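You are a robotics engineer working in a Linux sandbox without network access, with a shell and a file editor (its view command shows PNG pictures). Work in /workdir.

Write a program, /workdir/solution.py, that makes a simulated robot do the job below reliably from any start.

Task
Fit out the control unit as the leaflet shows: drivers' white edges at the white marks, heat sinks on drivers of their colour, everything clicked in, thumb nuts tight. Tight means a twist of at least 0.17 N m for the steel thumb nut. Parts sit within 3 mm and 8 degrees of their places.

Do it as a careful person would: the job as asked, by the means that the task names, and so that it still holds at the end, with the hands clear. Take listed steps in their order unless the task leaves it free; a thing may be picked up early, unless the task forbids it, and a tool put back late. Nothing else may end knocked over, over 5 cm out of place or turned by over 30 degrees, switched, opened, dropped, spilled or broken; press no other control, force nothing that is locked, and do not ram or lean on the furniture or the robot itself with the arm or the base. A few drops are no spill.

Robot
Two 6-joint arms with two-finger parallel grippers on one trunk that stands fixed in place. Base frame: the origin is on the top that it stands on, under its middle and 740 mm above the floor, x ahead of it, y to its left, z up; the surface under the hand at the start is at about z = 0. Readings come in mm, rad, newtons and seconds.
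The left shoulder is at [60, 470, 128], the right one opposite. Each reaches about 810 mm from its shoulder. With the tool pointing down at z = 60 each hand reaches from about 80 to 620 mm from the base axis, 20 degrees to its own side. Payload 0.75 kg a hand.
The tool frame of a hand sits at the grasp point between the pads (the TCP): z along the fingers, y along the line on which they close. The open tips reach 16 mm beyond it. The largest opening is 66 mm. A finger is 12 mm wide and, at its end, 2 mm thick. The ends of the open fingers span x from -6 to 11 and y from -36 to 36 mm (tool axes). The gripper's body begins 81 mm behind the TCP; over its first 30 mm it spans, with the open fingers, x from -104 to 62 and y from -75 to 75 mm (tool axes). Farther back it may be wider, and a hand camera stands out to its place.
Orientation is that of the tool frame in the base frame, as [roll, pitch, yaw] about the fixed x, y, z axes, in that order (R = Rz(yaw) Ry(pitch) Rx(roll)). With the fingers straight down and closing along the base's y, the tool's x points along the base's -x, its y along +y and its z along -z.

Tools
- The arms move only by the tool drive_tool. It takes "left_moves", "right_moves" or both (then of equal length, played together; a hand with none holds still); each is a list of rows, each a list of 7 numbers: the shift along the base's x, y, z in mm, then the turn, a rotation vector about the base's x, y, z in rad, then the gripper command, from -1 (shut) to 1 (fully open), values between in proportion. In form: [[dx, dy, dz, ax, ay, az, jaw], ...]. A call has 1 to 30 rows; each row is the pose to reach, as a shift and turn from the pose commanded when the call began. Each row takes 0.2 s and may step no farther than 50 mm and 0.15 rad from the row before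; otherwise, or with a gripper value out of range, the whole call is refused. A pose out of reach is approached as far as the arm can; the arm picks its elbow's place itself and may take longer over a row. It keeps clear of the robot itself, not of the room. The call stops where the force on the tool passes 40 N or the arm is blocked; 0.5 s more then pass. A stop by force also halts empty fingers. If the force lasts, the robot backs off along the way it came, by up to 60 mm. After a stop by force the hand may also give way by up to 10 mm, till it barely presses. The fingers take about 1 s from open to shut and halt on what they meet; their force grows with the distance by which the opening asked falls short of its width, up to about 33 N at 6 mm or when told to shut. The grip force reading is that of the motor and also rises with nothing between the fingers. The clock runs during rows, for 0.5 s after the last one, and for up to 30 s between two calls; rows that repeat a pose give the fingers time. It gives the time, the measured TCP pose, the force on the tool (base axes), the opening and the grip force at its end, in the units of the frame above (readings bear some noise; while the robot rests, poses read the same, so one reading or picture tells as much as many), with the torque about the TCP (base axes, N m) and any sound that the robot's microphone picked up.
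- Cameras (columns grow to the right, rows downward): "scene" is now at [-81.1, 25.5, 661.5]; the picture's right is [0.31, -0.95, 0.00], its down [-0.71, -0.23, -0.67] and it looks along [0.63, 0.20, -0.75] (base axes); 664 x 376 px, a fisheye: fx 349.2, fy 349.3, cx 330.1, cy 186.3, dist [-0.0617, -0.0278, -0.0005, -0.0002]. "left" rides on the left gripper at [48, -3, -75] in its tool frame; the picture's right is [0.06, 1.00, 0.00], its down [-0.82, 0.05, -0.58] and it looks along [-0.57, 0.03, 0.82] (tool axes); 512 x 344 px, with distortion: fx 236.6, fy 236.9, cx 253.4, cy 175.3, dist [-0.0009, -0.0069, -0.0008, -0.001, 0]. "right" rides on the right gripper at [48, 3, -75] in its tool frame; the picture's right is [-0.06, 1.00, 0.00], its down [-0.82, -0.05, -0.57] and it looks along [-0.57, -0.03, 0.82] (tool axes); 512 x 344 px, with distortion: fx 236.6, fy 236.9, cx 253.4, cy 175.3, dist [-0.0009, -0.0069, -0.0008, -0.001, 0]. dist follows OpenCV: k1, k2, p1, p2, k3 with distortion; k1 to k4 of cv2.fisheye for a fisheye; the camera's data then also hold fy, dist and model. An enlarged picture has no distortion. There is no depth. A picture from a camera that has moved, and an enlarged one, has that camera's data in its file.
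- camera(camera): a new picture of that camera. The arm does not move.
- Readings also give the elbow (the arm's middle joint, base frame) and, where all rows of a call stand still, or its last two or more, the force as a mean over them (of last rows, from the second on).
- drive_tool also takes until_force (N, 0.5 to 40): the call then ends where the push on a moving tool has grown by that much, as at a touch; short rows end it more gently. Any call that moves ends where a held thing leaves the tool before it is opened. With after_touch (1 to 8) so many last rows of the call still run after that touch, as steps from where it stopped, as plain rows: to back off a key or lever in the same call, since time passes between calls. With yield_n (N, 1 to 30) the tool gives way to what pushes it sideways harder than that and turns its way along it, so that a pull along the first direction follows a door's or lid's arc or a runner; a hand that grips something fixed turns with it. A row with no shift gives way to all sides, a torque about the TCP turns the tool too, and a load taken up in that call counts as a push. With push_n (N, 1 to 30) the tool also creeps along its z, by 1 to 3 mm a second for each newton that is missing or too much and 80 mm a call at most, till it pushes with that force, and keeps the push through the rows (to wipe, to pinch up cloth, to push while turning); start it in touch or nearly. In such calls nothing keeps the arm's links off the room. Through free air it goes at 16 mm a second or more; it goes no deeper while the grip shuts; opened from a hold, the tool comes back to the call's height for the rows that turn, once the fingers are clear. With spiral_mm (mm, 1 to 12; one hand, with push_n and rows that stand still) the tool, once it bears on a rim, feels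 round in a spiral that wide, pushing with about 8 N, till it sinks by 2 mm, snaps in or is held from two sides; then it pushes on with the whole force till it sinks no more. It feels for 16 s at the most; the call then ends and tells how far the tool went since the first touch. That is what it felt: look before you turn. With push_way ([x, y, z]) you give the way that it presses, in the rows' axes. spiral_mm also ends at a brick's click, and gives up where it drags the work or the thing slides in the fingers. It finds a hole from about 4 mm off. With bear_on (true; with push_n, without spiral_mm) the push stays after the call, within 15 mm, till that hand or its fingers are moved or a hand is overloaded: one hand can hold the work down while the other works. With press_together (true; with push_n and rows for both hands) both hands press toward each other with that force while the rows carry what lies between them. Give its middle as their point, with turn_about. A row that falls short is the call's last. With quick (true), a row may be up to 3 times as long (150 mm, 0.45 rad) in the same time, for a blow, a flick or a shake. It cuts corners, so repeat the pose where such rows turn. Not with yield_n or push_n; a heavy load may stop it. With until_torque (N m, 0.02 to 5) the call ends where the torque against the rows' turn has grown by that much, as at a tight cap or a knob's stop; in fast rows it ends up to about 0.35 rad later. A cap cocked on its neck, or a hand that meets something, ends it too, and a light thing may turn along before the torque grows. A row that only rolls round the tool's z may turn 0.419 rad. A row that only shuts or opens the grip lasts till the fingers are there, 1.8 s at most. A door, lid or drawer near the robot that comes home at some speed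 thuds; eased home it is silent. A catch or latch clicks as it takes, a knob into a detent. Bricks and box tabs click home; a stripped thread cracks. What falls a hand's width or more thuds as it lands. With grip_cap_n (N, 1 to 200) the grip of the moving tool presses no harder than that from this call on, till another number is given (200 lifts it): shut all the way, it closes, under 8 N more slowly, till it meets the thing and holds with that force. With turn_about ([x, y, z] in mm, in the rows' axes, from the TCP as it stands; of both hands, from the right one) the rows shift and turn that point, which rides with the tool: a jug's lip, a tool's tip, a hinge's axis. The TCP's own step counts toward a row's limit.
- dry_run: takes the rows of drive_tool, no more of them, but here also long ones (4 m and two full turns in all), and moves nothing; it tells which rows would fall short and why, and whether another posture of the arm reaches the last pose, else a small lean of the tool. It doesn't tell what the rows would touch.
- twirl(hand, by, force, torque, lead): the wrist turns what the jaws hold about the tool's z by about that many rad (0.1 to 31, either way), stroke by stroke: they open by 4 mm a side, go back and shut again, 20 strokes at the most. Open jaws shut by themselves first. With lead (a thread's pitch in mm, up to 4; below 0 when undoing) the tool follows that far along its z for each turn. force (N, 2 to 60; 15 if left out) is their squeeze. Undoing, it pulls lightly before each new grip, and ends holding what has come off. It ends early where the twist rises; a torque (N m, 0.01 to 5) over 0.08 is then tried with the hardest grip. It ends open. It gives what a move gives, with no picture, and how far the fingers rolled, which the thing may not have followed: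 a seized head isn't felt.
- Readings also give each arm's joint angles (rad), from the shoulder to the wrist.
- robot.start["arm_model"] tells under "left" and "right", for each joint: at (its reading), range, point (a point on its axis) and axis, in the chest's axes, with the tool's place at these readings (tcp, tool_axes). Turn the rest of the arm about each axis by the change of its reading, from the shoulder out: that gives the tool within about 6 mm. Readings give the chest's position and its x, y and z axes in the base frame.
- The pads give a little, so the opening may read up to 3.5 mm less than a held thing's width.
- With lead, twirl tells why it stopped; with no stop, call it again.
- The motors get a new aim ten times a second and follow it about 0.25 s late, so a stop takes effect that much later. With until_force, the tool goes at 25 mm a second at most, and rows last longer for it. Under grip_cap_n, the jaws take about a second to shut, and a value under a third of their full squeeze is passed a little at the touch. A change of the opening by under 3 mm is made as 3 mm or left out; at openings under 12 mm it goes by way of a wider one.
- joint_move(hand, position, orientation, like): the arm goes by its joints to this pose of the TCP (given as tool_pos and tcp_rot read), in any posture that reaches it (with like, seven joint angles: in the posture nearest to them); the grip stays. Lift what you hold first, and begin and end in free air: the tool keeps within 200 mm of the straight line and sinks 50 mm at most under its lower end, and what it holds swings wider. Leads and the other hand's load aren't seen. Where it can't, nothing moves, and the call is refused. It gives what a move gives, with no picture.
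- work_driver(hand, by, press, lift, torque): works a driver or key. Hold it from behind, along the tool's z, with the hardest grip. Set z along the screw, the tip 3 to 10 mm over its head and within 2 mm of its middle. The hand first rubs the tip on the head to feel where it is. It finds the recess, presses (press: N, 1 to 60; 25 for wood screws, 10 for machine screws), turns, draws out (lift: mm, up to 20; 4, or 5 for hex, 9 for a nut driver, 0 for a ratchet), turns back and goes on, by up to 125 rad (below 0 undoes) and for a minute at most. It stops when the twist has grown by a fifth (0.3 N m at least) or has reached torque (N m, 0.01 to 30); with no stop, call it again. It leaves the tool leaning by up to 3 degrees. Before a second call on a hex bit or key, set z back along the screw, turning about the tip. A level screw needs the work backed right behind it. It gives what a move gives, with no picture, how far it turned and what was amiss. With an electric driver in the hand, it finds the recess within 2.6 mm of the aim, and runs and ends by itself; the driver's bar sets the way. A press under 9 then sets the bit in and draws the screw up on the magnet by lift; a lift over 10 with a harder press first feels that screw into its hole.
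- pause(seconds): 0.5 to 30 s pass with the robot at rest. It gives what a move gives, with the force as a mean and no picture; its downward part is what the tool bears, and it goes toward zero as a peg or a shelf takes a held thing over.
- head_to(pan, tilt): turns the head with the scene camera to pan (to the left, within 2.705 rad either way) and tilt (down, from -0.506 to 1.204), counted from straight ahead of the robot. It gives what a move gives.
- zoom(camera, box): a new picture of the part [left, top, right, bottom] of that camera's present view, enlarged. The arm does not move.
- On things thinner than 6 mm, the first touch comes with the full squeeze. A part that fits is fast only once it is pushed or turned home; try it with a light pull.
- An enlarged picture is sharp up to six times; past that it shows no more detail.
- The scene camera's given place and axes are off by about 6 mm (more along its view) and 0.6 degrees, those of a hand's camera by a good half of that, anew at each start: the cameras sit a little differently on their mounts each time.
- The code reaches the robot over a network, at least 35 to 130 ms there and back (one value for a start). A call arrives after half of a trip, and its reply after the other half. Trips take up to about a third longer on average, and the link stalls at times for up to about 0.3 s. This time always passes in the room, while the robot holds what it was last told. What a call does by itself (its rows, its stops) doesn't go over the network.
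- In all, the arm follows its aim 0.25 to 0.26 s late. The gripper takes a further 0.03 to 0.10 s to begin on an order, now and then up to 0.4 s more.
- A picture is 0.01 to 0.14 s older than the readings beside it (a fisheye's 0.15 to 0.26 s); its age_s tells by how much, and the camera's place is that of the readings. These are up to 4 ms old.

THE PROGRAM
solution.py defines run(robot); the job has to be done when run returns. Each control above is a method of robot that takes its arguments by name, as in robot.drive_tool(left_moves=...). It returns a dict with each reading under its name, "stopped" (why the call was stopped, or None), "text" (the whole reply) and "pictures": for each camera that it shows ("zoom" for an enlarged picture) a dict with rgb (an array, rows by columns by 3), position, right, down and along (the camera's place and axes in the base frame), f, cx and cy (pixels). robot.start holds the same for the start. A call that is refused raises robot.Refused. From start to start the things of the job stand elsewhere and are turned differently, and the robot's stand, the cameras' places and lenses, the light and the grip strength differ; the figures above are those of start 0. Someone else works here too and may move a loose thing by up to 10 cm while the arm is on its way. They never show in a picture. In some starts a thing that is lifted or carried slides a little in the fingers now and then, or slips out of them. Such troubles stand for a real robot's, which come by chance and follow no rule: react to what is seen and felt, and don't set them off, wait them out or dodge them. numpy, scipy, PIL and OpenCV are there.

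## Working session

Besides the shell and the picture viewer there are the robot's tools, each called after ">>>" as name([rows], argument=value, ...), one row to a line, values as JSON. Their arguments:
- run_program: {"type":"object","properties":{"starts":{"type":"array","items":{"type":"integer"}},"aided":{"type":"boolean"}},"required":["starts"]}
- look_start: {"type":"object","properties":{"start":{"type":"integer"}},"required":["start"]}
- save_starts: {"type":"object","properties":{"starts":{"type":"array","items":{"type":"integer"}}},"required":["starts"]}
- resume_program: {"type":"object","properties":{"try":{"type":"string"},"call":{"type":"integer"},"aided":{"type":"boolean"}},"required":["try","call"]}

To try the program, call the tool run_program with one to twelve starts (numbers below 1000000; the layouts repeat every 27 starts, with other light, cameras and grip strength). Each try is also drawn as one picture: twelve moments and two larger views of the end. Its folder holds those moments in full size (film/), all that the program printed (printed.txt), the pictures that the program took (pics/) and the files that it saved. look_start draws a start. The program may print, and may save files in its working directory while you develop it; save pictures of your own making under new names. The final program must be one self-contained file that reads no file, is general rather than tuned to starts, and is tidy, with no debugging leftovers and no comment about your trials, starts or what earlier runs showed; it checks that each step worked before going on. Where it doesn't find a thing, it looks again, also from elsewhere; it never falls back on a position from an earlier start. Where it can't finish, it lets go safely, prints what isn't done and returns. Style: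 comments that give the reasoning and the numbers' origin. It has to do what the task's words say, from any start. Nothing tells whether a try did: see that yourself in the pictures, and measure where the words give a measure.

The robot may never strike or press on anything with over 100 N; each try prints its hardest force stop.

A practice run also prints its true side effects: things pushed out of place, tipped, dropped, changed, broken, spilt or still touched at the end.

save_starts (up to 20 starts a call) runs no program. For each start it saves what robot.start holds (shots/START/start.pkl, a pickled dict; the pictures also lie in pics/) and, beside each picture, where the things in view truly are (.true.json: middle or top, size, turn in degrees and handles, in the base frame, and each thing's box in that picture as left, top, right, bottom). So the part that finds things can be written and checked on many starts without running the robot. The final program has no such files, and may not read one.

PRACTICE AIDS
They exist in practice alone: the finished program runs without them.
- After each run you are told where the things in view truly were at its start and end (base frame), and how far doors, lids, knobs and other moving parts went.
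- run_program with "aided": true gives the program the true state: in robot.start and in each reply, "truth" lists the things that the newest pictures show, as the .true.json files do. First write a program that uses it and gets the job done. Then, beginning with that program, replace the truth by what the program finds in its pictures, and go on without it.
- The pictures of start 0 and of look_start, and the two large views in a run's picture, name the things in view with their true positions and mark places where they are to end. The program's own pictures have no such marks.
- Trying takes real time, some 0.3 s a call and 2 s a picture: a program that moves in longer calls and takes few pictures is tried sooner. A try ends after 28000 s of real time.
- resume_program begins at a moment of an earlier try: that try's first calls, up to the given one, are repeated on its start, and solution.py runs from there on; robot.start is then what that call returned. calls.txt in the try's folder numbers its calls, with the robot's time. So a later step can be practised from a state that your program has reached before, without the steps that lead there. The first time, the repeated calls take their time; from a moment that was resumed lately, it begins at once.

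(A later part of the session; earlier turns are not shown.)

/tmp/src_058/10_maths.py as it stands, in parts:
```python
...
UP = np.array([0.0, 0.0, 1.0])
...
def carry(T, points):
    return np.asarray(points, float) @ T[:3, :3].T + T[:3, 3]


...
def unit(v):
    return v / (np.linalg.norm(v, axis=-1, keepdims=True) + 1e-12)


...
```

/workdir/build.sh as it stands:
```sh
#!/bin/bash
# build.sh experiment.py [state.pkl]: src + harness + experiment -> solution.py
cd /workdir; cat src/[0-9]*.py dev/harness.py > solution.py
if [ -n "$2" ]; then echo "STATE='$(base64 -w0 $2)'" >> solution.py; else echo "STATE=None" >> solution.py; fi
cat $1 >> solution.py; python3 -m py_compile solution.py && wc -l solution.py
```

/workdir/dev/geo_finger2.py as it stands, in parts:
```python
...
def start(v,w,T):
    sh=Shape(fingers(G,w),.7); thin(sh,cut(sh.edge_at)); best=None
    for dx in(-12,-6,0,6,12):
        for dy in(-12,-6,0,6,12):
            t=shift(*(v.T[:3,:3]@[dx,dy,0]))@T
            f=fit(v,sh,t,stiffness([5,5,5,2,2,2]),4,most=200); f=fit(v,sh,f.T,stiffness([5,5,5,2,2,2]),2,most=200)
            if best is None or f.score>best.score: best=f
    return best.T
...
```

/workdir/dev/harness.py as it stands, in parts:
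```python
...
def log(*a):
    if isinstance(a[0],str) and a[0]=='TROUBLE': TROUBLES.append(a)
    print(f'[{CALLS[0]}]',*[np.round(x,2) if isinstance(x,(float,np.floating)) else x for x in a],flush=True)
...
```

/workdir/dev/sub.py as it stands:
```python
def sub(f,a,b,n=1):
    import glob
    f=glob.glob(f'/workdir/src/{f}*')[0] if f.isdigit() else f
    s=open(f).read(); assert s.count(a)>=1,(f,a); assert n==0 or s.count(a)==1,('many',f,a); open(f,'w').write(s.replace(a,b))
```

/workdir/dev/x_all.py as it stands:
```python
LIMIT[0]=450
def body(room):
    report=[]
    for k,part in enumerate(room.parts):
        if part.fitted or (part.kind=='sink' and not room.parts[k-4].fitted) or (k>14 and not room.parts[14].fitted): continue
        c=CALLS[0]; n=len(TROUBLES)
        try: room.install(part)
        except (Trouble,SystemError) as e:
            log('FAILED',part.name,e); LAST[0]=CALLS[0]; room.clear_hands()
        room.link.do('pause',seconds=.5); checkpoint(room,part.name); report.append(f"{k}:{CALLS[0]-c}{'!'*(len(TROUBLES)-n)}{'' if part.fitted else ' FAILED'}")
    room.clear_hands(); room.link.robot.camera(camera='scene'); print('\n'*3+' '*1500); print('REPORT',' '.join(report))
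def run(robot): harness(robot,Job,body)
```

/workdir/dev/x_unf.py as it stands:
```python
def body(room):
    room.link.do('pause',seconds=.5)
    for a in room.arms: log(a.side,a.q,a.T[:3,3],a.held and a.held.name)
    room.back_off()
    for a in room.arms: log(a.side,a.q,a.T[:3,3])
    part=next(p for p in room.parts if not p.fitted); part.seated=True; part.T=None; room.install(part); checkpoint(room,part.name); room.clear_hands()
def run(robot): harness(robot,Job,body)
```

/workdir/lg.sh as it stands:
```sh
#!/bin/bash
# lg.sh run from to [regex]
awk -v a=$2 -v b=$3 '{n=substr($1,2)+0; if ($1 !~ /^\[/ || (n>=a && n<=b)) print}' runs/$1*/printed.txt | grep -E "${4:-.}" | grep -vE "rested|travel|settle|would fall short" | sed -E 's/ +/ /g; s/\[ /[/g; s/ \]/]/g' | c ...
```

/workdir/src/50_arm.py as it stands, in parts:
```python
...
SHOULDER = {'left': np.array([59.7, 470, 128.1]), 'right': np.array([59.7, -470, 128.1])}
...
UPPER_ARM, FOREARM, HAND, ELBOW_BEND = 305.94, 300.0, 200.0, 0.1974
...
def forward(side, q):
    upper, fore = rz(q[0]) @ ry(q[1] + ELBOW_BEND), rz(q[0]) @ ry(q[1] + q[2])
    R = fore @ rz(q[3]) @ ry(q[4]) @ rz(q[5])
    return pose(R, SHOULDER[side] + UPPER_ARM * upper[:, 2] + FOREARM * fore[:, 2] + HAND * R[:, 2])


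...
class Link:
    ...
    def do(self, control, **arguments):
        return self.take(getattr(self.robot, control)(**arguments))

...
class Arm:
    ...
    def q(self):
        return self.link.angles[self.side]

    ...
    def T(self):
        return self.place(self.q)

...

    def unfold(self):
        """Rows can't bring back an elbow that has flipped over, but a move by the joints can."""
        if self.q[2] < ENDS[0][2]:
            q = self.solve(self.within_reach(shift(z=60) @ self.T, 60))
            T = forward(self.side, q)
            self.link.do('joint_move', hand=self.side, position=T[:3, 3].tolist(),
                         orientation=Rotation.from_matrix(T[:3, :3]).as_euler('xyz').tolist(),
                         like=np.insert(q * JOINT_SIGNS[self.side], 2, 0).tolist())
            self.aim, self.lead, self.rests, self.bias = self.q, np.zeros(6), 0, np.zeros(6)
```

```bash
cd /workdir; python3 - <<'EOF'
import pickle,numpy as np
np.set_printoptions(precision=3,suppress=True)
D=pickle.load(open('runs/058_start18/dev.pkl','rb'))
for m in D['moves']:
    if 841<=m[0]<=875 and m[1]=='right': print(m[0],m[1],m[2],m[3])
EOF
W=150 ./lg.sh 058_start18 859 900 '^\[' | grep -vE "trim|before|miss|unit |rack" | head -14; python3 - <<'EOF'
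import pickle
d=pickle.load(open('/workdir/shots/0/start.pkl','rb'))
for j in d['arm_model']['right']['joints'] if 'joints' in d['arm_model']['right'] else d['arm_model']['right'].items(): print(j)
EOF
```

```text
841 right [ 1.22   1.016  0.632  0.004  1.267 -0.346] [ 1.221  0.932  0.582  0.017  1.249 -0.341]
842 right [ 1.221  0.932  0.582  0.017  1.249 -0.341] [ 1.222  0.947  0.551  0.014  1.276 -0.332]
843 right [ 1.221  0.932  0.582  0.017  1.249 -0.341] [ 1.222  0.947  0.582  0.014  1.242 -0.338]
844 right [ 1.221  1.002  0.35   0.016  1.431 -0.33 ] [ 1.222  1.054  0.217  0.016  1.505 -0.328]
846 right [ 1.194  0.958  0.409  0.11   1.292 -0.314] [ 1.197  1.145  0.054  0.105  1.478 -0.295]
847 right [ 1.194  0.958  0.409  0.11   1.292 -0.314] [ 1.196  1.15   0.045  0.108  1.473 -0.295]
850 right [ 1.192  1.138  0.24   0.113  1.47  -0.3  ] [ 1.194  1.196  0.016  0.119  1.546 -0.29 ]
853 right [ 1.187  1.196  0.24   0.117  1.651 -0.302] [ 1.183  1.244  0.019  0.106  1.749 -0.29 ]
858 right [ 1.182  1.2    0.24   0.106  1.745 -0.29 ] [ 1.182  1.257  0.134  0.108  1.799 -0.283]
861 right [ 1.182  1.2    0.24   0.105  1.887 -0.286] [ 1.176  1.246  0.031  0.099  2.023 -0.274]
864 right [ 1.175  1.2    0.24   0.103  2.072 -0.283] [ 1.169  1.25   0.026  0.105  2.196 -0.271]
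867 right [ 1.169  1.2    0.24   0.105  2.17  -0.271] [ 1.157  1.253  0.019  0.106  2.21  -0.274]
870 right [ 1.157  1.2    0.24   0.108  2.17  -0.274] [ 1.157  1.253  0.021  0.108  2.21  -0.274]
873 right [ 1.157  1.2    0.24   0.106  2.17  -0.274] [ 1.155  1.204  0.197  0.109  2.186 -0.273]
874 right [ 1.149  1.053  0.409  0.096  2.137 -0.29 ] [ 1.146  1.031  0.42   0.097  2.055 -0.29 ]
[859] TROUBLE the right arm has fallen short
[862] TROUBLE the right arm has fallen short
[865] TROUBLE the right arm has fallen short
[868] TROUBLE the right arm has fallen short
[871] STOPPED drive_tool stopped in row 7 (right hand): the arm was blocked; the commanded pose is now the measured one
[871] TROUBLE stopped in row 7 (right hand): the arm was blocked; the commanded pose is now the measured one
[880] seated white relay 0.25 545 [0.36 0.2 -0.75 1.72 -0.16 -0.8]
[887] press 8 [-4.4, 5.5, 17.3] [311.28 124.27 84.91]
[888] press 14 [-1.1, 4.2, 21.4] [311. 125.28 84.36]
[889] press 20 [-2.3, 6.2, 22.9] [310.97 126.86 83.85]
[890] press 26 [-2.8, 9.9, 27.0] [311.22 132.69 80.75]
[891] HEARD snap
[891] press 32 [-1.2, 9.6, 32.2] [311.53 139.96 74.66]
[896] seated white relay 0.69 545 [-0.09 -0.34 0.43 -0.24 0.03 -0.23]
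('at', [0.00052, -0.06824, 0.0, 1.72805, -0.00314, 1.49173, -0.00244])
('range', [[-3.05433, 3.05433], [-1.81514, 1.22173], [0.0, 0.0], [0.03491, 3.10669], [-3.05433, 3.05433], [-1.8326, 2.19911], [-3.05433, 3.05433]])
('point', [[60.0, -470.0, -48.0], [60.0, -470.0, 0.0], [60.0, -470.0, 0.0], [98.9, -470.0, 303.4], [298.2, -469.9, 285.6], [397.8, -469.8, 276.8], [396.7, -470.1, 172.0]])
('axis', [[0.0, 0.0, 1.0], [-0.0005, 1.0, 0.0], [0.0, 0.0, 0.0], [-0.0005, 1.0, 0.0], [0.996, 0.0005, -0.0888], [-0.0008, 1.0, -0.0031], [-0.0098, -0.0031, -0.9999]])
('slides', [False, False, False, False, False, False, False])
('tcp', [395.9, -470.4, 77.0])
('tool_axes', [[-1.0, -0.0024, 0.009], [-0.0024, 1.0, -0.0031], [-0.009, -0.0031, -1.0]])
```

```bash
cd /workdir; cat > /tmp/e4.py <<'EOF'
exec(open('dev/sub.py').read())
s=open('src/50_arm.py').read()
s=s[:s.index("    def unfold(self):")]+'''    def unfold(self):
        """An elbow that has flipped over only comes back by way of the straight arm."""
        for _ in range(4):
            if self.q[2] < ELBOW_BEND - 0.02:
                outward = unit(carry(forward(self.side, self.q), (0, 0, -HAND)) - SHOULDER[self.side])
                self.link.do('drive_tool', **{f'{self.side}_moves': [[*map(float, 6 * outward), 0.0, 0.0, 0.0, self.jaw]]})
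                self.aim, self.lead, self.rests, self.bias = self.q, np.zeros(6), 0, np.zeros(6)
                log('  unfold', self.q)
'''
open('src/50_arm.py','w').write(s)
EOF
python3 /tmp/e4.py; ./build.sh dev/x_unf.py /tmp/st.pkl
```

```text
2520 solution.py
```

>>> resume_program(try="058_start18", call=848)

```text
start 18: the program ran to its end; ended at 1367 s after 77 calls; force stops 0; side effects: none; picture: runs/064_start18/film.png
truly, at the start (base frame, mm): control unit middle [290.0, 161.0, 47.0], turned -2.0 degrees; fan bridge middle [491.0, 484.0, 7.0], turned 66.0 degrees; red motor driver middle [245.0, 410.0, 8.0], turned -49.0 degrees; green motor driver middle [204.0, 557.0, 7.0], turned 113.0 degrees; blue motor driver middle [150.0, 261.0, 7.0], turned 54.0 degrees; purple motor driver middle [120.0, 348.0, 7.0], turned -127.0 degrees; red heat sink middle [338.0, 411.0, 7.0], turned -111.0 degrees; green heat sink middle [352.0, 284.0, 7.0], turned -117.0 degrees; blue heat sink middle [385.0, 410.0, 7.0], turned -166.0 degrees; purple heat sink middle [380.0, 354.0, 7.0], turned 174.0 degrees; red blade fuse middle [79.0, -100.0, 3.0], turned -147.0 degrees; blue blade fuse middle [442.0, -80.0, 3.0], turned 168.0 degrees; yellow blade fuse middle [146.0, 96.0, 3.0], turned -50.0 degrees; relay middle [405.0, 43.0, 7.0], turned 137.0 degrees; green terminal block middle [282.0, -147.0, 6.0], turned -25.0 degrees; orange terminal block middle [289.0, 35.0, 6.0], turned -142.0 degrees
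truly, at the end (base frame, mm): control unit middle [291.0, 160.0, 47.0], turned -3.0 degrees; fan bridge middle [491.0, 484.0, 7.0], turned 66.0 degrees; red motor driver middle [238.0, 185.0, 52.0], turned -3.0 degrees; red heat sink middle [238.0, 186.0, 65.0], turned 177.0 degrees; green heat sink middle [274.0, 184.0, 65.0], turned -3.0 degrees; blue blade fuse middle [242.0, 133.0, 55.0], turned 177.0 degrees; yellow blade fuse middle [265.0, 132.0, 55.0], turned 176.0 degrees; relay middle [292.0, 129.0, 61.0], turned 176.0 degrees; green terminal block middle [282.0, -147.0, 6.0], turned -25.0 degrees; orange terminal block middle [289.0, 35.0, 6.0], turned -142.0 degrees; steel thumb nut middle [275.0, -30.0, 7.0], turned 66.0 degrees; steel thumb nut middle [415.0, -172.0, 7.0], turned 108.0 degrees; square fan middle [350.0, -25.0, 8.0], turned -64.0 degrees; driver rack middle [219.0, 415.0, 6.0], turned -90.0 degrees; fuse rack middle [219.0, -120.0, 7.0], turned -90.0 degrees; kit carton middle [654.0, -410.0, 35.0], turned -96.0 degrees
]
[888]     trim [-4.36  3.87  4.71]
[889]     trim [-0.94  0.58  6.91]
[890]   unit 0.69 513 [-0.19 -0.11 -0.35 -0.04  0.02  0.18] z -0.27
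[890]   held white relay 0.61 395 [-0.41  0.13 -0.12  1.11  1.02  0.04] opening 12.9
[890]    before 0.6
[890]   miss [ 0.27  0.14 -0.   -0.91  0.24  0.19] 3.26
[891]   height [ 0.43 -0.64  5.91 -1.16  0.05  0.07] [-2.7, 4.1, 5.3]
[892]   height [ 0.51 -0.68  5.83 -1.07  0.11  0.08] [-2.4, 2.7, 6.6]
[893]   height [ 0.48 -0.79  5.42 -1.1   0.16  0.1 ] [-4.8, 4.3, 7.5]
[893]   height [ 0.48 -0.79  5.42 -1.1   0.16  0.1 ] [-4.8, 4.3, 7.5]
[894]   height [ 1.18  0.24  4.48 -0.92  0.11 -0.14] [0.7, -0.5, 10.0]
[895]   height [ 1.13  0.29  4.01 -0.81  0.06 -0.18] [-2.0, 3.3, 11.6]
[896]   height [ 0.59  1.3   2.98 -0.57  0.11 -0.34] [-0.6, 0.1, 14.5]
[897]   height [ 0.75  2.76  1.56 -0.29  0.13 -0.63] [2.2, -2.1, 13.9]
[898]     press 8 [-0.8, 1.6, 12.7] [311.86 127.24  66.02]
[899]     press 13 [2.0, -3.5, 20.5] [311.86 127.1   65.9 ]
[900]     press 18 [3.4, -5.4, 26.9] [311.52 127.26  64.96]
[901]     press 22 [3.5, -6.6, 29.9] [311.33 127.13  64.54]
[902] HEARD snap
[902]     press 26 [1.8, -3.2, 26.2] [311.04 126.49  63.11]
[902]   height [ 0.03  1.94 -1.34 -0.75 -0.11 -0.67] [1.8, -3.2, 26.2]
[902]   sounds ['snap']
[905]       rested [-0.93  0.83  6.93  1.32 -3.78 -0.68] 7 [-0.67 -1.36  1.9   0.67 -1.08 -0.48]
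[906]   unit 0.68 493 [ 0.19 -0.07  0.1  -0.11  0.   -0.04] z -0.17
[906]   seated white relay 0.69 545 [ 0.08  0.47  1.69 -5.04 -0.07 -0.98]
[906]   travel left 1 4 30
[909]       rested [-2.02 -0.81 -1.23  0.73  0.15 -2.68] 8 [0. 0. 0. 0. 0. 0.]
[909]     settle [ 0.37  0.7  -0.68] [ 0.07  0.09 -0.02]
[909]     trim [-3.65 -5.76  1.05]
[910]     trim [-2.83 -3.58 -1.85]
[911]     trim [-0.95 -4.11 -1.79]
[912]     trim [ 2.82 -0.26 -3.35]
[913]     trim [1.34 0.17 1.22]
[915]     press 8 [-2.2, 0.9, 7.5] [309.91 112.16  76.22]
[916]     press 14 [-2.9, 0.8, 13.1] [308.73 110.75  75.56]
[919]       rested [ 0.68  0.99 -0.21  1.09  5.16 -0.94] 9 [-0.71 -0.28 -0.43  0.26  0.05 -0.94]
[921]   unit 0.7 571 [-0.14 -0.01  0.19 -0.02 -0.02  0.04] z 0.02
[921]   seated white relay 0.56 643 [ 0.17  0.4   1.7   1.76 -3.3  -1.  ]
[921] CHECKPOINT white relay
[923]       rested [ 1.9   0.2   4.54  0.49 -0.76  0.43] 10 [-0.39  0.1  -0.46  0.62  1.88 -1.17]
[924]       rested [-0.46 -0.18  6.35  0.05 -3.19 -0.48] 3 [-4.45  0.17  2.12 -0.   -1.29 -3.46]
[924]   travel left 1 18 30
[925] END real 103.47 cpu 10.68 sim 1366.9
```

```bash
cd /workdir; W=150 ./lg.sh 064_start18 849 880 '^\[' | grep -vE "trim|before|miss|unit |rack" | head -24
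```

```text
[849] left [-0.01 -0.5 1.94 -0.07 1.68 0.64] [291.45 454.53 260.21] None
[849] right [1.19 1.14 0.03 0.11 1.47 -0.3] [317.99 139.83 133.4] None
[851] unfold [1.2 1.14 0.03 0.11 1.46 -0.3]
[852] TEXT ['t of reach, approached as far as the arm can: row 1 (row 1: the arm is stretched; short by 3.0 mm and 0.0 rad)']
[852] unfold [1.2 1.14 0.1 0.11 1.41 -0.3]
[853] TEXT ['t of reach, approached as far as the arm can: row 1 (row 1: the arm is stretched; short by 6.0 mm and 0.0 rad)']
[853] unfold [1.2 1.14 0.11 0.11 1.41 -0.3]
[854] TEXT ['t of reach, approached as far as the arm can: row 1 (row 1: the arm is stretched; short by 6.0 mm and 0.0 rad)']
[854] unfold [1.2 1.14 0.12 0.11 1.41 -0.3]
[856] left [-0.01 -0.5 1.93 -0.07 1.68 0.64] [291.67 453.94 260.99]
[856] right [1.19 0.93 0.54 0.12 1.32 -0.33] [310.6 114.28 98.27]
[862] seated white relay 0.43 545 [-0.14 0.22 5.69 -1.15 -3.23 -0.78]
[862] TROUBLE the white relay has not clicked in
[865] PLAN white relay 3 left 0 0.0 0.23 left 0.0 0.07
[869] seated white relay 0.41 510 [-0.28 -0.36 -0.72 -0.39 -1.88 -1.28]
[870] see white relay 24 0.27 0.14 [305.58 113.57 46.84] moved [-6.17 -12.44 -19.03] tilt 1.89
[870] see white relay 300 0.65 0.34 [311.02 126.15 66.28] moved [-0.73 0.13 0.42] tilt 1.77
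[870] see white relay 1 0.65 0.33 [311.76 126.01 65.88] moved [0.01 -0.01 0.02] tilt 4.04
[873] seated white relay 0.44 643 [-0.06 -0.29 3.04 -0.58 -3.96 -0.46]
[874] see white relay 1 0.64 0.4 [311.56 125.49 64.52] moved [0.54 -0.66 -1.76] tilt 3.81
[874] see white relay 24 0.14 0.08 [305.83 121.04 50.57] moved [-5.19 -5.11 -15.71] tilt 6.4
[874] see white relay 300 0.64 0.39 [311.56 125.49 64.52] moved [0.54 -0.66 -1.76] tilt 3.81
[879] at part [0.12 0.13 -0.33 2.98 -0.86 -0.01] [-0.2, -0.2, 3.6]
[880] shut 13.2 29.9 [0.62 0.8 1.29 2.97 -0.7 -0.02]
```

```bash
cd /workdir; cat > /tmp/e5.py <<'EOF'
s=open('src/50_arm.py').read()
s=s[:s.index("    def unfold(self):")]+'''    def unfold(self):
        """An elbow that has flipped over only comes back by way of the straight arm."""
        if self.q[2] < ELBOW_BEND:
            outward = unit(carry(forward(self.side, self.q), (0, 0, -HAND)) - SHOULDER[self.side])
            for distance in (6, 6, 6, -12):
                self.link.do('drive_tool', **{f'{self.side}_moves': [[*map(float, distance * outward), 0.0, 0.0, 0.0, self.jaw]]})
            self.aim, self.lead, self.rests, self.bias = self.q, np.zeros(6), 0, np.zeros(6)
            log('  unfold', self.q)
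'''
open('src/50_arm.py','w').write(s)
EOF
python3 /tmp/e5.py; sed -i 's/^    part=next.*$//' dev/x_unf.py; ./build.sh dev/x_unf.py /tmp/st.pkl
```

```text
2520 solution.py
```

>>> resume_program(try="058_start18", call=848)

```text
start 18: the program ran to its end; ended at 1245 s after 8 calls; force stops 0; side effects: cu relay is still touched; picture: runs/065_start18/film.png
truly, at the start (base frame, mm): control unit middle [290.0, 161.0, 47.0], turned -2.0 degrees; fan bridge middle [491.0, 484.0, 7.0], turned 66.0 degrees; red motor driver middle [245.0, 410.0, 8.0], turned -49.0 degrees; green motor driver middle [204.0, 557.0, 7.0], turned 113.0 degrees; blue motor driver middle [150.0, 261.0, 7.0], turned 54.0 degrees; purple motor driver middle [120.0, 348.0, 7.0], turned -127.0 degrees; red heat sink middle [338.0, 411.0, 7.0], turned -111.0 degrees; green heat sink middle [352.0, 284.0, 7.0], turned -117.0 degrees; blue heat sink middle [385.0, 410.0, 7.0], turned -166.0 degrees; purple heat sink middle [380.0, 354.0, 7.0], turned 174.0 degrees; red blade fuse middle [79.0, -100.0, 3.0], turned -147.0 degrees; blue blade fuse middle [442.0, -80.0, 3.0], turned 168.0 degrees; yellow blade fuse middle [146.0, 96.0, 3.0], turned -50.0 degrees; relay middle [405.0, 43.0, 7.0], turned 137.0 degrees; green terminal block middle [282.0, -147.0, 6.0], turned -25.0 degrees; orange terminal block middle [289.0, 35.0, 6.0], turned -142.0 degrees
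truly, at the end (base frame, mm): control unit middle [291.0, 161.0, 47.0], turned -3.0 degrees; fan bridge middle [491.0, 484.0, 7.0], turned 66.0 degrees; red motor driver middle [238.0, 186.0, 52.0], turned -2.0 degrees; green motor driver middle [274.0, 184.0, 52.0], turned -3.0 degrees; blue motor driver middle [310.0, 182.0, 52.0], turned -3.0 degrees; red heat sink middle [239.0, 187.0, 65.0], turned 178.0 degrees; green heat sink middle [274.0, 185.0, 65.0], turned -2.0 degrees; blue heat sink middle [310.0, 184.0, 65.0], turned 177.0 degrees; red blade fuse middle [220.0, 135.0, 55.0], turned 177.0 degrees; relay middle [293.0, 128.0, 63.0], turned 176.0 degrees; green terminal block middle [282.0, -147.0, 6.0], turned -25.0 degrees; orange terminal block middle [289.0, 35.0, 6.0], turned -142.0 degrees; steel thumb nut middle [275.0, -30.0, 7.0], turned 66.0 degrees; square fan middle [350.0, -25.0, 8.0], turned -64.0 degrees; fuse rack middle [219.0, -120.0, 7.0], turned -90.0 degrees; driver rack middle [219.0, 415.0, 6.0], turned -90.0 degrees
[849] left [-0.01 -0.5   1.94 -0.07  1.68  0.64] [291.45 454.53 260.21] None
[849] right [ 1.19  1.14  0.03  0.11  1.47 -0.3 ] [317.99 139.83 133.4 ] None
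[850]       rested [ 1.88 -0.14  0.43  0.01 -0.3   1.9 ] 2 [0. 0. 0. 0. 0. 0.]
[852] TEXT ['t of reach, approached as far as the arm can: row 1 (row 1: the arm is stretched; short by 3.0 mm and 0.0 rad)']
[853] TEXT ['t of reach, approached as far as the arm can: row 1 (row 1: the arm is stretched; short by 6.0 mm and 0.0 rad)']
[854]   unfold [ 1.2   1.13  0.04  0.11  1.47 -0.3 ]
EXC ['File "solution.py", line 2517, in body', 'File "solution.py", line 2393, in back_off', 'File "solution.py", line 1126, in withdraw', 'File "solution.py", line 1122, in glide', 'File "solution.py", line 2470, in follow', 'File "solution.py", line 997, in follow', '<run_path>.Stopped: the right arm has fallen short']
[856] END real 8.14 cpu 1.04 sim 1244.6
```

```bash
cd /workdir; cat > /tmp/e5.py <<'EOF'
s=open('src/50_arm.py').read()
s=s[:s.index("    def unfold(self):")]+'''    def unfold(self):
        """An elbow that has flipped over comes back only if the arm is stretched and then lowered; so it rises first."""
        if self.q[2] < ELBOW_BEND:
            outward = unit(carry(forward(self.side, self.q), (0, 0, -HAND)) - SHOULDER[self.side])
            upward = unit(UP - outward[2] * outward)
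            for out, up in ((6, 20), (6, 20), (6, 20), (0, -35), (-12, 0)):
                self.link.do('drive_tool', **{f'{self.side}_moves': [[*map(float, out * outward + up * upward), 0.0, 0.0, 0.0, self.jaw]]})
                log('  unfold', self.q, self.T[:3, 3])
            self.aim, self.lead, self.rests, self.bias = self.q, np.zeros(6), 0, np.zeros(6)
'''
open('src/50_arm.py','w').write(s)
EOF
python3 /tmp/e5.py; ./build.sh dev/x_unf.py /tmp/st.pkl
```

```text
2521 solution.py
```

>>> resume_program(try="058_start18", call=848)

```text
start 18: the program ran to its end; ended at 1245 s after 9 calls; force stops 0; side effects: none; picture: runs/066_start18/film.png
truly, at the start (base frame, mm): control unit middle [290.0, 161.0, 47.0], turned -2.0 degrees; fan bridge middle [491.0, 484.0, 7.0], turned 66.0 degrees; red motor driver middle [245.0, 410.0, 8.0], turned -49.0 degrees; green motor driver middle [204.0, 557.0, 7.0], turned 113.0 degrees; blue motor driver middle [150.0, 261.0, 7.0], turned 54.0 degrees; purple motor driver middle [120.0, 348.0, 7.0], turned -127.0 degrees; red heat sink middle [338.0, 411.0, 7.0], turned -111.0 degrees; green heat sink middle [352.0, 284.0, 7.0], turned -117.0 degrees; blue heat sink middle [385.0, 410.0, 7.0], turned -166.0 degrees; purple heat sink middle [380.0, 354.0, 7.0], turned 174.0 degrees; red blade fuse middle [79.0, -100.0, 3.0], turned -147.0 degrees; blue blade fuse middle [442.0, -80.0, 3.0], turned 168.0 degrees; yellow blade fuse middle [146.0, 96.0, 3.0], turned -50.0 degrees; relay middle [405.0, 43.0, 7.0], turned 137.0 degrees; green terminal block middle [282.0, -147.0, 6.0], turned -25.0 degrees; orange terminal block middle [289.0, 35.0, 6.0], turned -142.0 degrees
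truly, at the end (base frame, mm): control unit middle [291.0, 161.0, 47.0], turned -3.0 degrees; fan bridge middle [491.0, 484.0, 7.0], turned 66.0 degrees; red motor driver middle [238.0, 186.0, 52.0], turned -2.0 degrees; green motor driver middle [274.0, 184.0, 52.0], turned -3.0 degrees; blue motor driver middle [310.0, 182.0, 52.0], turned -3.0 degrees; red heat sink middle [239.0, 187.0, 65.0], turned 178.0 degrees; green heat sink middle [274.0, 185.0, 65.0], turned -2.0 degrees; blue heat sink middle [310.0, 184.0, 65.0], turned 177.0 degrees; red blade fuse middle [220.0, 135.0, 55.0], turned 177.0 degrees; relay middle [293.0, 128.0, 63.0], turned 179.0 degrees; green terminal block middle [282.0, -147.0, 6.0], turned -25.0 degrees; orange terminal block middle [289.0, 35.0, 6.0], turned -142.0 degrees; steel thumb nut middle [275.0, -30.0, 7.0], turned 66.0 degrees; square fan middle [350.0, -25.0, 8.0], turned -64.0 degrees; fuse rack middle [219.0, -120.0, 7.0], turned -90.0 degrees; driver rack middle [219.0, 415.0, 6.0], turned -90.0 degrees
[849] left [-0.01 -0.5   1.94 -0.07  1.68  0.64] [291.45 454.53 260.21] None
[849] right [ 1.19  1.14  0.03  0.11  1.47 -0.3 ] [317.99 139.83 133.4 ] None
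[850]       rested [ 1.88 -0.14  0.43  0.01 -0.3   1.9 ] 2 [0. 0. 0. 0. 0. 0.]
[851]   unfold [ 1.2   1.14  0.03  0.11  1.48 -0.3 ] [315.81 138.88 132.85]
[852] TEXT [' of reach, approached as far as the arm can: row 1 (row 1: the arm is stretched; short by 11.0 mm and 0.0 rad)']
[852]   unfold [ 1.2   1.09  0.11  0.11  1.45 -0.3 ] [315.96 138.21 139.54]
[853] TEXT [' of reach, approached as far as the arm can: row 1 (row 1: the arm is stretched; short by 17.0 mm and 0.0 rad)']
[853]   unfold [ 1.2   1.08  0.13  0.11  1.45 -0.3 ] [314.64 137.12 139.7 ]
[854]   unfold [ 1.2   1.14  0.05  0.11  1.44 -0.3 ] [317.34 144.42 129.61]
[855] TEXT [' as far as the arm can: row 1 (row 1: joint 3 at its end (1 is at the shoulder); short by 11.0 mm and 0.0 rad)']
[855]   unfold [ 1.2   1.14  0.04  0.11  1.44 -0.3 ] [317.48 144.79 131.78]
[857]       rested [  2.75 -14.75 -27.54  -1.32   2.94  -1.33] 1 [0. 0. 0. 0. 0. 0.]
[857] left [-0.01 -0.5   1.93 -0.06  1.68  0.64] [291.67 453.75 260.89]
[857] right [ 1.19  0.96  0.55  0.12  1.35 -0.32] [307.12 105.07  70.55]
[857] END real 7.23 cpu 0.98 sim 1245.4
```

```bash
cd /workdir; python3 /tmp/e4.py; tail -9 src/50_arm.py; rm -rf /tmp/src_067; cp -r src /tmp/src_067; ./build.sh dev/x_all.py
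```

```text
    def unfold(self):
        """An elbow that has flipped over only comes back by way of the straight arm."""
        for _ in range(4):
            if self.q[2] < ELBOW_BEND - 0.02:
                outward = unit(carry(forward(self.side, self.q), (0, 0, -HAND)) - SHOULDER[self.side])
                self.link.do('drive_tool', **{f'{self.side}_moves': [[*map(float, 6 * outward), 0.0, 0.0, 0.0, self.jaw]]})
                self.aim, self.lead, self.rests, self.bias = self.q, np.zeros(6), 0, np.zeros(6)
                log('  unfold', self.q)
2525 solution.py
```

>>> run_program(starts=[54,56,57,58,59,60,61,62,63,39,45,46], aided=true)

```text
start 54: the program ran to its end; ended at 2366 s after 1306 calls; force stops 1, the hardest at 47 N; side effects: none; picture: runs/067_start54/film.png
truly, at the start (base frame, mm): control unit middle [387.0, 133.0, 47.0], turned -180.0 degrees; fan bridge middle [524.0, 370.0, 7.0], turned 135.0 degrees; red motor driver middle [123.0, 327.0, 7.0], turned -14.0 degrees; green motor driver middle [332.0, 444.0, 7.0], turned -4.0 degrees; blue motor driver middle [253.0, 218.0, 7.0], turned -4.0 degrees; purple motor driver middle [197.0, 268.0, 12.0], turned -91.0 degrees; red heat sink middle [286.0, 350.0, 7.0], turned -97.0 degrees; green heat sink middle [329.0, 250.0, 7.0], turned -21.0 degrees; blue heat sink middle [406.0, 548.0, 7.0], turned 127.0 degrees; purple heat sink middle [400.0, 316.0, 7.0], turned 18.0 degrees; red blade fuse middle [366.0, 3.0, 3.0], turned 27.0 degrees; blue blade fuse middle [228.0, 109.0, 3.0], turned -115.0 degrees; yellow blade fuse middle [193.0, -185.0, 3.0], turned 131.0 degrees; relay middle [432.0, -81.0, 7.0], turned 127.0 degrees; green terminal block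 middle [301.0, 10.0, 6.0], turned -36.0 degrees; orange terminal block middle [204.0, 37.0, 6.0], turned -145.0 degrees
truly, at the end (base frame, mm): control unit middle [393.0, 147.0, 47.0], turned -179.0 degrees; fan bridge middle [392.0, 125.0, 82.0], turned -179.0 degrees; red motor driver middle [447.0, 126.0, 52.0], turned 180.0 degrees; green motor driver middle [411.0, 126.0, 52.0], turned -179.0 degrees; blue motor driver middle [375.0, 125.0, 52.0], turned -179.0 degrees; purple motor driver middle [339.0, 125.0, 52.0], turned -179.0 degrees; red heat sink middle [447.0, 125.0, 65.0], turned 1.0 degrees; green heat sink middle [411.0, 124.0, 65.0], turned 1.0 degrees; blue heat sink middle [375.0, 124.0, 65.0], turned -179.0 degrees; purple heat sink middle [339.0, 123.0, 65.0], turned 1.0 degrees; red blade fuse middle [462.0, 179.0, 55.0], turned 0.0 degrees; blue blade fuse middle [439.0, 178.0, 55.0], turned 1.0 degrees; relay middle [388.0, 177.0, 61.0], turned 0.0 degrees; green terminal block middle [356.0, 177.0, 57.0], turned 1.0 degrees; orange terminal block middle [327.0, 177.0, 57.0], turned 0.0 degrees; steel thumb nut middle [298.0, 124.0, 91.0], turned -125.0 degrees
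[1289]     trim [-2.65  0.53  6.32]
[1290]     trim [-4.31 -0.51  4.61]
[1291]     trim [ 0.68 -0.36  4.59]
[1293]     press 8 [3.3, -2.4, 16.3] [390.51 123.45 100.62]
[1294]     press 14 [-5.2, 5.1, 14.8] [390.4  123.75 100.72]
[1295] HEARD snap
[1295]     press 20 [2.9, -3.0, 26.9] [390.45 123.94  99.62]
[1298]       rested [ 0.17  3.1  -4.08  2.03  1.92  2.31] 3 [-0.06 -0.15 -1.6  -0.63  1.25  0.93]
[1300]   unit 0.76 313 [ 1.02  0.78 -0.21  0.05 -0.16  0.02] z -0.4
[1300]   seated black fan 0.74 934 [ 0.93  0.03  0.46  0.68 -0.58  1.11]
[1301] TRUE fan bridge [-3.33 18.69 82.44] yaw 0 tilt 0
[1301] CHECKPOINT black fan
[1303]       rested [ 1.25 -3.71  2.58  0.06 -2.94  4.09] 4 [ 0.01  0.73 -2.15  0.12  1.35  1.23]
[1304]       rested [ 0.38  0.66 -8.75  0.02  3.1   0.41] 33 [0. 0. 0. 0. 0. 0.]
[1304]   travel left 1 18 30



                                                                                                                                                                                                                                                                                                                                                                                                                                                                                                                                                                                                                                                                                                                                                                                                                                                                                                                                                                                                                                                                                                                                                                                                                                                                                                                                                                                                                                                                                                                                                            
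REPORT 0:98 1:39 2:65! 3:32 4:31 5:34 6:30 7:32 8:109! 9:58 10:69 11:100 12:59 13:73 14:32 15:170! 16:140 17:51
[1306] END real 2224.04 cpu 107.3 sim 2365.7

start 56: the program ran to its end; ended at 2176 s after 1240 calls; force stops 0; side effects: none; picture: runs/067_start56/film.png
truly, at the start (base frame, mm): control unit middle [371.0, 148.0, 47.0], turned -14.0 degrees; fan bridge middle [567.0, 499.0, 7.0], turned 53.0 degrees; red motor driver middle [64.0, 341.0, 7.0], turned 102.0 degrees; green motor driver middle [182.0, 536.0, 7.0], turned 114.0 degrees; blue motor driver middle [131.0, 299.0, 7.0], turned -99.0 degrees; purple motor driver middle [277.0, 460.0, 9.0], turned 99.0 degrees; red heat sink middle [455.0, 365.0, 7.0], turned 64.0 degrees; blue heat sink middle [333.0, 448.0, 7.0], turned 173.0 degrees; purple heat sink middle [410.0, 406.0, 7.0], turned 2.0 degrees; red blade fuse middle [143.0, 70.0, 3.0], turned 94.0 degrees; blue blade fuse middle [361.0, -16.0, 3.0], turned -150.0 degrees; yellow blade fuse middle [410.0, -125.0, 3.0], turned 92.0 degrees; relay middle [171.0, -15.0, 7.0], turned -102.0 degrees; green terminal block middle [338.0, -137.0, 6.0], turned 61.0 degrees; orange terminal block middle [422.0, -36.0, 6.0], turned 44.0 degrees; steel thumb nut middle [384.0, -171.0, 7.0], turned 163.0 degrees
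truly, at the end (base frame, mm): control unit middle [372.0, 148.0, 47.0], turned -15.0 degrees; fan bridge middle [378.0, 169.0, 82.0], turned -15.0 degrees; green motor driver middle [360.0, 174.0, 52.0], turned -14.0 degrees; blue motor driver middle [395.0, 165.0, 52.0], turned -15.0 degrees; purple motor driver middle [429.0, 155.0, 52.0], turned -15.0 degrees; red heat sink middle [325.0, 185.0, 65.0], turned -15.0 degrees; green heat sink middle [360.0, 175.0, 65.0], turned -15.0 degrees; blue heat sink middle [395.0, 166.0, 65.0], turned 165.0 degrees; purple heat sink middle [430.0, 157.0, 65.0], turned -15.0 degrees; blue blade fuse middle [318.0, 131.0, 55.0], turned 165.0 degrees; yellow blade fuse middle [341.0, 126.0, 55.0], turned 166.0 degrees; relay middle [367.0, 117.0, 61.0], turned 165.0 degrees; green terminal block middle [399.0, 110.0, 57.0], turned 165.0 degrees; orange terminal block middle [427.0, 102.0, 57.0], turned 166.0 degrees; steel thumb nut middle [285.0, 194.0, 91.0], turned -79.0 degrees; steel thumb nut middle [469.0, 145.0, 91.0], turned 95.0 degrees
]   height [-0.64  0.7   2.58  0.61  0.36 -0.07] [-4.1, 1.6, 3.8]
[1229]   height [-0.64  0.7   2.58  0.61  0.36 -0.07] [-4.1, 1.6, 3.8]
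[1230] HEARD snap
[1230]     press 8 [4.1, 1.4, 19.9] [381.86 169.1   94.15]
[1230]   height [-0.34  1.07  1.15  1.7  -0.4   0.33] [4.1, 1.4, 19.9]
[1230]   sounds ['snap']
[1233]       rested [ 0.5   1.31 -2.19 -0.75  4.    0.79] 7 [-1.49  4.17 -8.69  1.96  7.35  3.39]
[1234]   unit 0.71 515 [ 0.07 -0.14 -0.17  0.03  0.03 -0.05] z -0.56
[1234]   seated black fan 0.69 744 [ 0.52 -0.66  0.08  0.08  0.31  0.11]
[1235] TRUE fan bridge [-3.38 23.65 82.57] yaw 0 tilt 0
[1235] CHECKPOINT black fan
[1237]       rested [-2.85  3.   -7.33  2.56  8.56 -1.45] 8 [-1.11  4.02 -8.2   1.42  7.67  3.17]
[1238]       rested [-5.69  0.39 -0.38  5.01  1.98 -5.69] 20 [0. 0. 0. 0. 0. 0.]
[1238]   travel left 1 17 30



                                                                                                                                                                                                                                                                                                                                                                                                                                                                                                                                                                                                                                                                                                                                                                                                                                                                                                                                                                                                                                                                                                                                                                                                                                                                                                                                                                                                                                                                                                                                                            
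REPORT 0:69 1:47 2:131! 3:31 4:35 5:28 6:30 7:31 8:65 9:68 10:64 11:64 12:56 13:56 14:39 15:146 16:148 17:47
[1240] END real 2120.37 cpu 92.99 sim 2175.5

start 57: the program ran to its end; ended at 2120 s after 1316 calls; force stops 0; side effects: none; picture: runs/067_start57/film.png
truly, at the start (base frame, mm): control unit middle [419.0, 78.0, 47.0], turned 86.0 degrees; fan bridge middle [196.0, 92.0, 7.0], turned -61.0 degrees; red motor driver middle [197.0, 335.0, 8.0], turned 112.0 degrees; green motor driver middle [313.0, 525.0, 7.0], turned -36.0 degrees; blue motor driver middle [263.0, 308.0, 9.0], turned 164.0 degrees; purple motor driver middle [213.0, 394.0, 12.0], turned -74.0 degrees; red heat sink middle [410.0, 286.0, 7.0], turned 162.0 degrees; green heat sink middle [295.0, 205.0, 7.0], turned -88.0 degrees; blue heat sink middle [452.0, 341.0, 7.0], turned -117.0 degrees; purple heat sink middle [314.0, 269.0, 7.0], turned -92.0 degrees; red blade fuse middle [191.0, -113.0, 3.0], turned 172.0 degrees; blue blade fuse middle [189.0, -247.0, 3.0], turned 137.0 degrees; yellow blade fuse middle [399.0, -137.0, 3.0], turned 37.0 degrees; relay middle [345.0, -141.0, 7.0], turned 171.0 degrees; green terminal block middle [115.0, -80.0, 6.0], turned -128.0 degrees; orange terminal block middle [241.0, -154.0, 6.0], turned -179.0 degrees
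truly, at the end (base frame, mm): control unit middle [414.0, 78.0, 47.0], turned 84.0 degrees; fan bridge middle [391.0, 81.0, 82.0], turned -96.0 degrees; green motor driver middle [390.0, 63.0, 52.0], turned 84.0 degrees; blue motor driver middle [394.0, 99.0, 52.0], turned 84.0 degrees; red heat sink middle [384.0, 27.0, 65.0], turned 84.0 degrees; green heat sink middle [388.0, 63.0, 65.0], turned -96.0 degrees; blue heat sink middle [392.0, 99.0, 65.0], turned 85.0 degrees; blue blade fuse middle [438.0, 28.0, 56.0], turned -95.0 degrees; yellow blade fuse middle [441.0, 51.0, 55.0], turned -97.0 degrees; relay middle [443.0, 79.0, 61.0], turned -97.0 degrees; green terminal block middle [447.0, 111.0, 57.0], turned -97.0 degrees; steel thumb nut middle [402.0, 175.0, 91.0], turned -149.0 degrees; steel thumb nut middle [381.0, -14.0, 91.0], turned 135.0 degrees; square fan middle [391.0, 81.0, 93.0], turned -6.0 degrees; driver rack middle [219.0, 371.0, 6.0], turned -74.0 degrees; fuse rack middle [269.0, -170.0, 7.0], turned -90.0 degrees
3]
[1304]   height [-0.33  0.9   1.31 -0.17 -0.23  0.21] [2.9, 4.5, 11.3]
[1305] HEARD snap
[1305]     press 8 [2.4, 6.6, 12.0] [394.09  79.32  89.32]
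[1305]   height [-0.43  0.52  0.2  -0.65 -0.71  0.28] [2.4, 6.6, 12.0]
[1305]   sounds ['snap']
[1308]       rested [ 0.14 -2.44  5.48  5.32 -0.97  1.01] 7 [ 0.51 -1.93  2.08 -0.   -1.24  2.16]
[1309]   unit 0.78 393 [ 0.13 -0.32  0.13 -0.11  0.03  0.02] z -0.05
[1309]   seated black fan 0.66 744 [ 0.24  0.39  0.03 -0.38  0.36  0.22]
[1310] TRUE fan bridge [ 3.84 25.91 82.05] yaw -180 tilt 0
[1310] TRUE square fan [ 3.85 25.91 93.05] yaw -90 tilt 0
[1310] CHECKPOINT black fan
[1311]       rested [ 0.    0.33 -0.25 -0.   -0.07  0.  ] 2 [0. 0. 0. 0. 0. 0.]
[1313]       rested [-1.47  0.9   3.98  1.11  0.59  0.63] 8 [ 0.48 -2.49  3.67  1.99 -1.39  2.2 ]
[1313]   travel right 1 26 30



                                                                                                                                                                                                                                                                                                                                                                                                                                                                                                                                                                                                                                                                                                                                                                                                                                                                                                                                                                                                                                                                                                                                                                                                                                                                                                                                                                                                                                                                                                                                                            
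REPORT 0:100 1:34 2:32 3:167 4:29 5:28 6:45 7:35 8:132 9:95! 10:64 11:62 12:55 13:55 14:35 15:109 16:126 17:24
[1316] END real 2033.09 cpu 88.36 sim 2120.3

start 58: the program ran to its end; ended at 2309 s after 1420 calls; force stops 0; side effects: none; picture: runs/067_start58/film.png
truly, at the start (base frame, mm): control unit middle [359.0, 49.0, 47.0], turned -89.0 degrees; fan bridge middle [442.0, 309.0, 7.0], turned 73.0 degrees; red motor driver middle [239.0, 243.0, 11.0], turned 54.0 degrees; green motor driver middle [71.0, 272.0, 7.0], turned 160.0 degrees; blue motor driver middle [224.0, 102.0, 7.0], turned -70.0 degrees; purple motor driver middle [166.0, 344.0, 7.0], turned 41.0 degrees; red heat sink middle [348.0, 349.0, 7.0], turned 18.0 degrees; green heat sink middle [459.0, 82.0, 7.0], turned -143.0 degrees; blue heat sink middle [286.0, 411.0, 7.0], turned -99.0 degrees; purple heat sink middle [321.0, 271.0, 7.0], turned 148.0 degrees; red blade fuse middle [150.0, -112.0, 4.0], turned -3.0 degrees; blue blade fuse middle [308.0, -359.0, 3.0], turned 66.0 degrees; yellow blade fuse middle [384.0, -271.0, 3.0], turned -109.0 degrees; relay middle [208.0, -304.0, 7.0], turned -161.0 degrees; green terminal block middle [269.0, -215.0, 6.0], turned 166.0 degrees; orange terminal block middle [415.0, -106.0, 6.0], turned -107.0 degrees
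truly, at the end (base frame, mm): control unit middle [349.0, 45.0, 47.0], turned -89.0 degrees; fan bridge middle [370.0, 45.0, 82.0], turned 91.0 degrees; green motor driver middle [370.0, 63.0, 52.0], turned -89.0 degrees; blue motor driver middle [371.0, 27.0, 52.0], turned -89.0 degrees; purple motor driver middle [372.0, -9.0, 52.0], turned -89.0 degrees; red heat sink middle [371.0, 99.0, 65.0], turned -90.0 degrees; green heat sink middle [372.0, 63.0, 65.0], turned 91.0 degrees; blue heat sink middle [372.0, 27.0, 65.0], turned -89.0 degrees; purple heat sink middle [373.0, -9.0, 65.0], turned -89.0 degrees; red blade fuse middle [317.0, 114.0, 56.0], turned -90.0 degrees; blue blade fuse middle [318.0, 91.0, 55.0], turned 90.0 degrees; yellow blade fuse middle [318.0, 68.0, 55.0], turned 91.0 degrees; relay middle [319.0, 40.0, 60.0], turned 91.0 degrees; green terminal block middle [319.0, 8.0, 57.0], turned 91.0 degrees; orange terminal block middle [320.0, -21.0, 57.0], turned 91.0 degrees; steel thumb nut middle [369.0, 140.0, 91.0], turned 19.0 degrees
t [ 0.48  0.08  1.58 -0.31 -0.64 -0.29] [-9.9, -13.1, 1.6]
[1408]     press 8 [3.9, 6.4, 16.4] [378.53  46.17  91.52]
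[1409] HEARD snap
[1409]     press 13 [5.8, 11.2, 19.6] [378.34  45.72  90.09]
[1409]   height [-0.01  0.07 -0.17 -1.79  0.25  0.05] [5.8, 11.2, 19.6]
[1409]   sounds ['snap']
[1412]       rested [  0.64  10.35 -19.36  -1.26  17.64   3.55] 4 [-0.8   0.56 -2.92  1.2   2.01  0.07]
[1413]   unit 0.65 473 [ 0.11 -0.05  0.12  0.05  0.04  0.06] z -0.3
[1413]   seated black fan 0.71 934 [-0.28 -0.08  0.16  0.4   0.8   0.13]
[1414] TRUE fan bridge [ 0.27 13.5  82.3 ] yaw -180 tilt 0
[1414] CHECKPOINT black fan
[1415]       rested [ 7.2  -1.63 -2.81  0.    4.44 14.21] 2 [0. 0. 0. 0. 0. 0.]
[1417]       rested [ 0.14 -6.58 14.95  2.11 -7.41  0.85] 5 [ -0.41   4.43 -11.46   0.52  10.99   1.12]
[1417]   travel right 1 24 30



                                                                                                                                                                                                                                                                                                                                                                                                                                                                                                                                                                                                                                                                                                                                                                                                                                                                                                                                                                                                                                                                                                                                                                                                                                                                                                                                                                                                                                                                                                                                                            
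REPORT 0:40 1:118 2:33 3:108 4:38 5:33 6:27 7:31 8:69 9:67 10:63 11:203! 12:59 13:49 14:36 15:125 16:204 17:31
[1420] END real 2250.43 cpu 88.22 sim 2308.8

start 59: the program ran to its end; ended at 2522 s after 1632 calls; force stops 0; side effects: none; picture: runs/067_start59/film.png
truly, at the start (base frame, mm): control unit middle [336.0, 94.0, 47.0], turned -91.0 degrees; fan bridge middle [459.0, 385.0, 7.0], turned -95.0 degrees; red motor driver middle [226.0, 267.0, 7.0], turned -163.0 degrees; green motor driver middle [200.0, 322.0, 7.0], turned 93.0 degrees; blue motor driver middle [192.0, 127.0, 7.0], turned -135.0 degrees; purple motor driver middle [146.0, 365.0, 7.0], turned 47.0 degrees; red heat sink middle [395.0, 276.0, 7.0], turned -70.0 degrees; green heat sink middle [354.0, 232.0, 7.0], turned 40.0 degrees; blue heat sink middle [234.0, 498.0, 7.0], turned -60.0 degrees; purple heat sink middle [217.0, 208.0, 7.0], turned -116.0 degrees; red blade fuse middle [428.0, -140.0, 3.0], turned 62.0 degrees; blue blade fuse middle [481.0, -21.0, 3.0], turned 119.0 degrees; yellow blade fuse middle [359.0, -188.0, 3.0], turned -68.0 degrees; relay middle [194.0, 35.0, 7.0], turned -75.0 degrees; green terminal block middle [339.0, -83.0, 6.0], turned 55.0 degrees; orange terminal block middle [147.0, -13.0, 6.0], turned 94.0 degrees
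truly, at the end (base frame, mm): control unit middle [336.0, 93.0, 47.0], turned -93.0 degrees; fan bridge middle [358.0, 91.0, 82.0], turned -93.0 degrees; red heat sink middle [361.0, 146.0, 65.0], turned 88.0 degrees; green heat sink middle [360.0, 110.0, 65.0], turned 89.0 degrees; blue heat sink middle [358.0, 74.0, 65.0], turned -92.0 degrees; red blade fuse middle [308.0, 164.0, 55.0], turned -91.0 degrees; yellow blade fuse middle [306.0, 118.0, 55.0], turned 88.0 degrees; relay middle [304.0, 91.0, 61.0], turned 87.0 degrees; green terminal block middle [304.0, 59.0, 57.0], turned 88.0 degrees; orange terminal block middle [303.0, 30.0, 57.0], turned -93.0 degrees; steel thumb nut middle [362.0, 187.0, 91.0], turned -111.0 degrees; steel thumb nut middle [353.0, -3.0, 91.0], turned 102.0 degrees; square fan middle [358.0, 91.0, 93.0], turned 177.0 degrees; driver rack middle [269.0, 365.0, 6.0], turned -90.0 degrees; fuse rack middle [269.0, -170.0, 7.0], turned -90.0 degrees
, 10.5] [362.52  86.82  91.67]
[1621]     press 13 [1.0, -0.6, 17.3] [362.42  86.73  91.47]
[1622] HEARD snap
[1622]     press 18 [4.4, -5.6, 26.0] [362.64  86.52  90.17]
[1622]   height [ 0.64 -0.63  0.09 -0.06 -0.14 -0.2 ] [4.4, -5.6, 26.0]
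[1622]   sounds ['snap']
[1625]       rested [ 0.13  0.66 -0.68 -0.04  2.99  1.47] 4 [ 0.19  0.59 -2.8  -0.63  3.21 -0.88]
[1626]   unit 0.5 520 [-0.5   0.3   0.14 -0.01  0.13 -0.14] z 0.07
[1626]   seated black fan 0.71 934 [ 0.71  0.32  0.4   0.09 -0.68 -0.07]
[1627] TRUE fan bridge [-3.34 17.4  81.92] yaw 0 tilt 0
[1627] TRUE square fan [-3.34 17.41 92.92] yaw -90 tilt 0
[1627] CHECKPOINT black fan
[1629]       rested [-0.05 -2.27 -1.3  -0.01  0.56 -2.67] 5 [ 0.18  0.64 -2.3  -0.48  3.3  -0.22]
[1630]       rested [0. 0. 0. 0. 0. 5.] 2 [0. 0. 0. 0. 0. 0.]
[1630]   travel left 1 20 30



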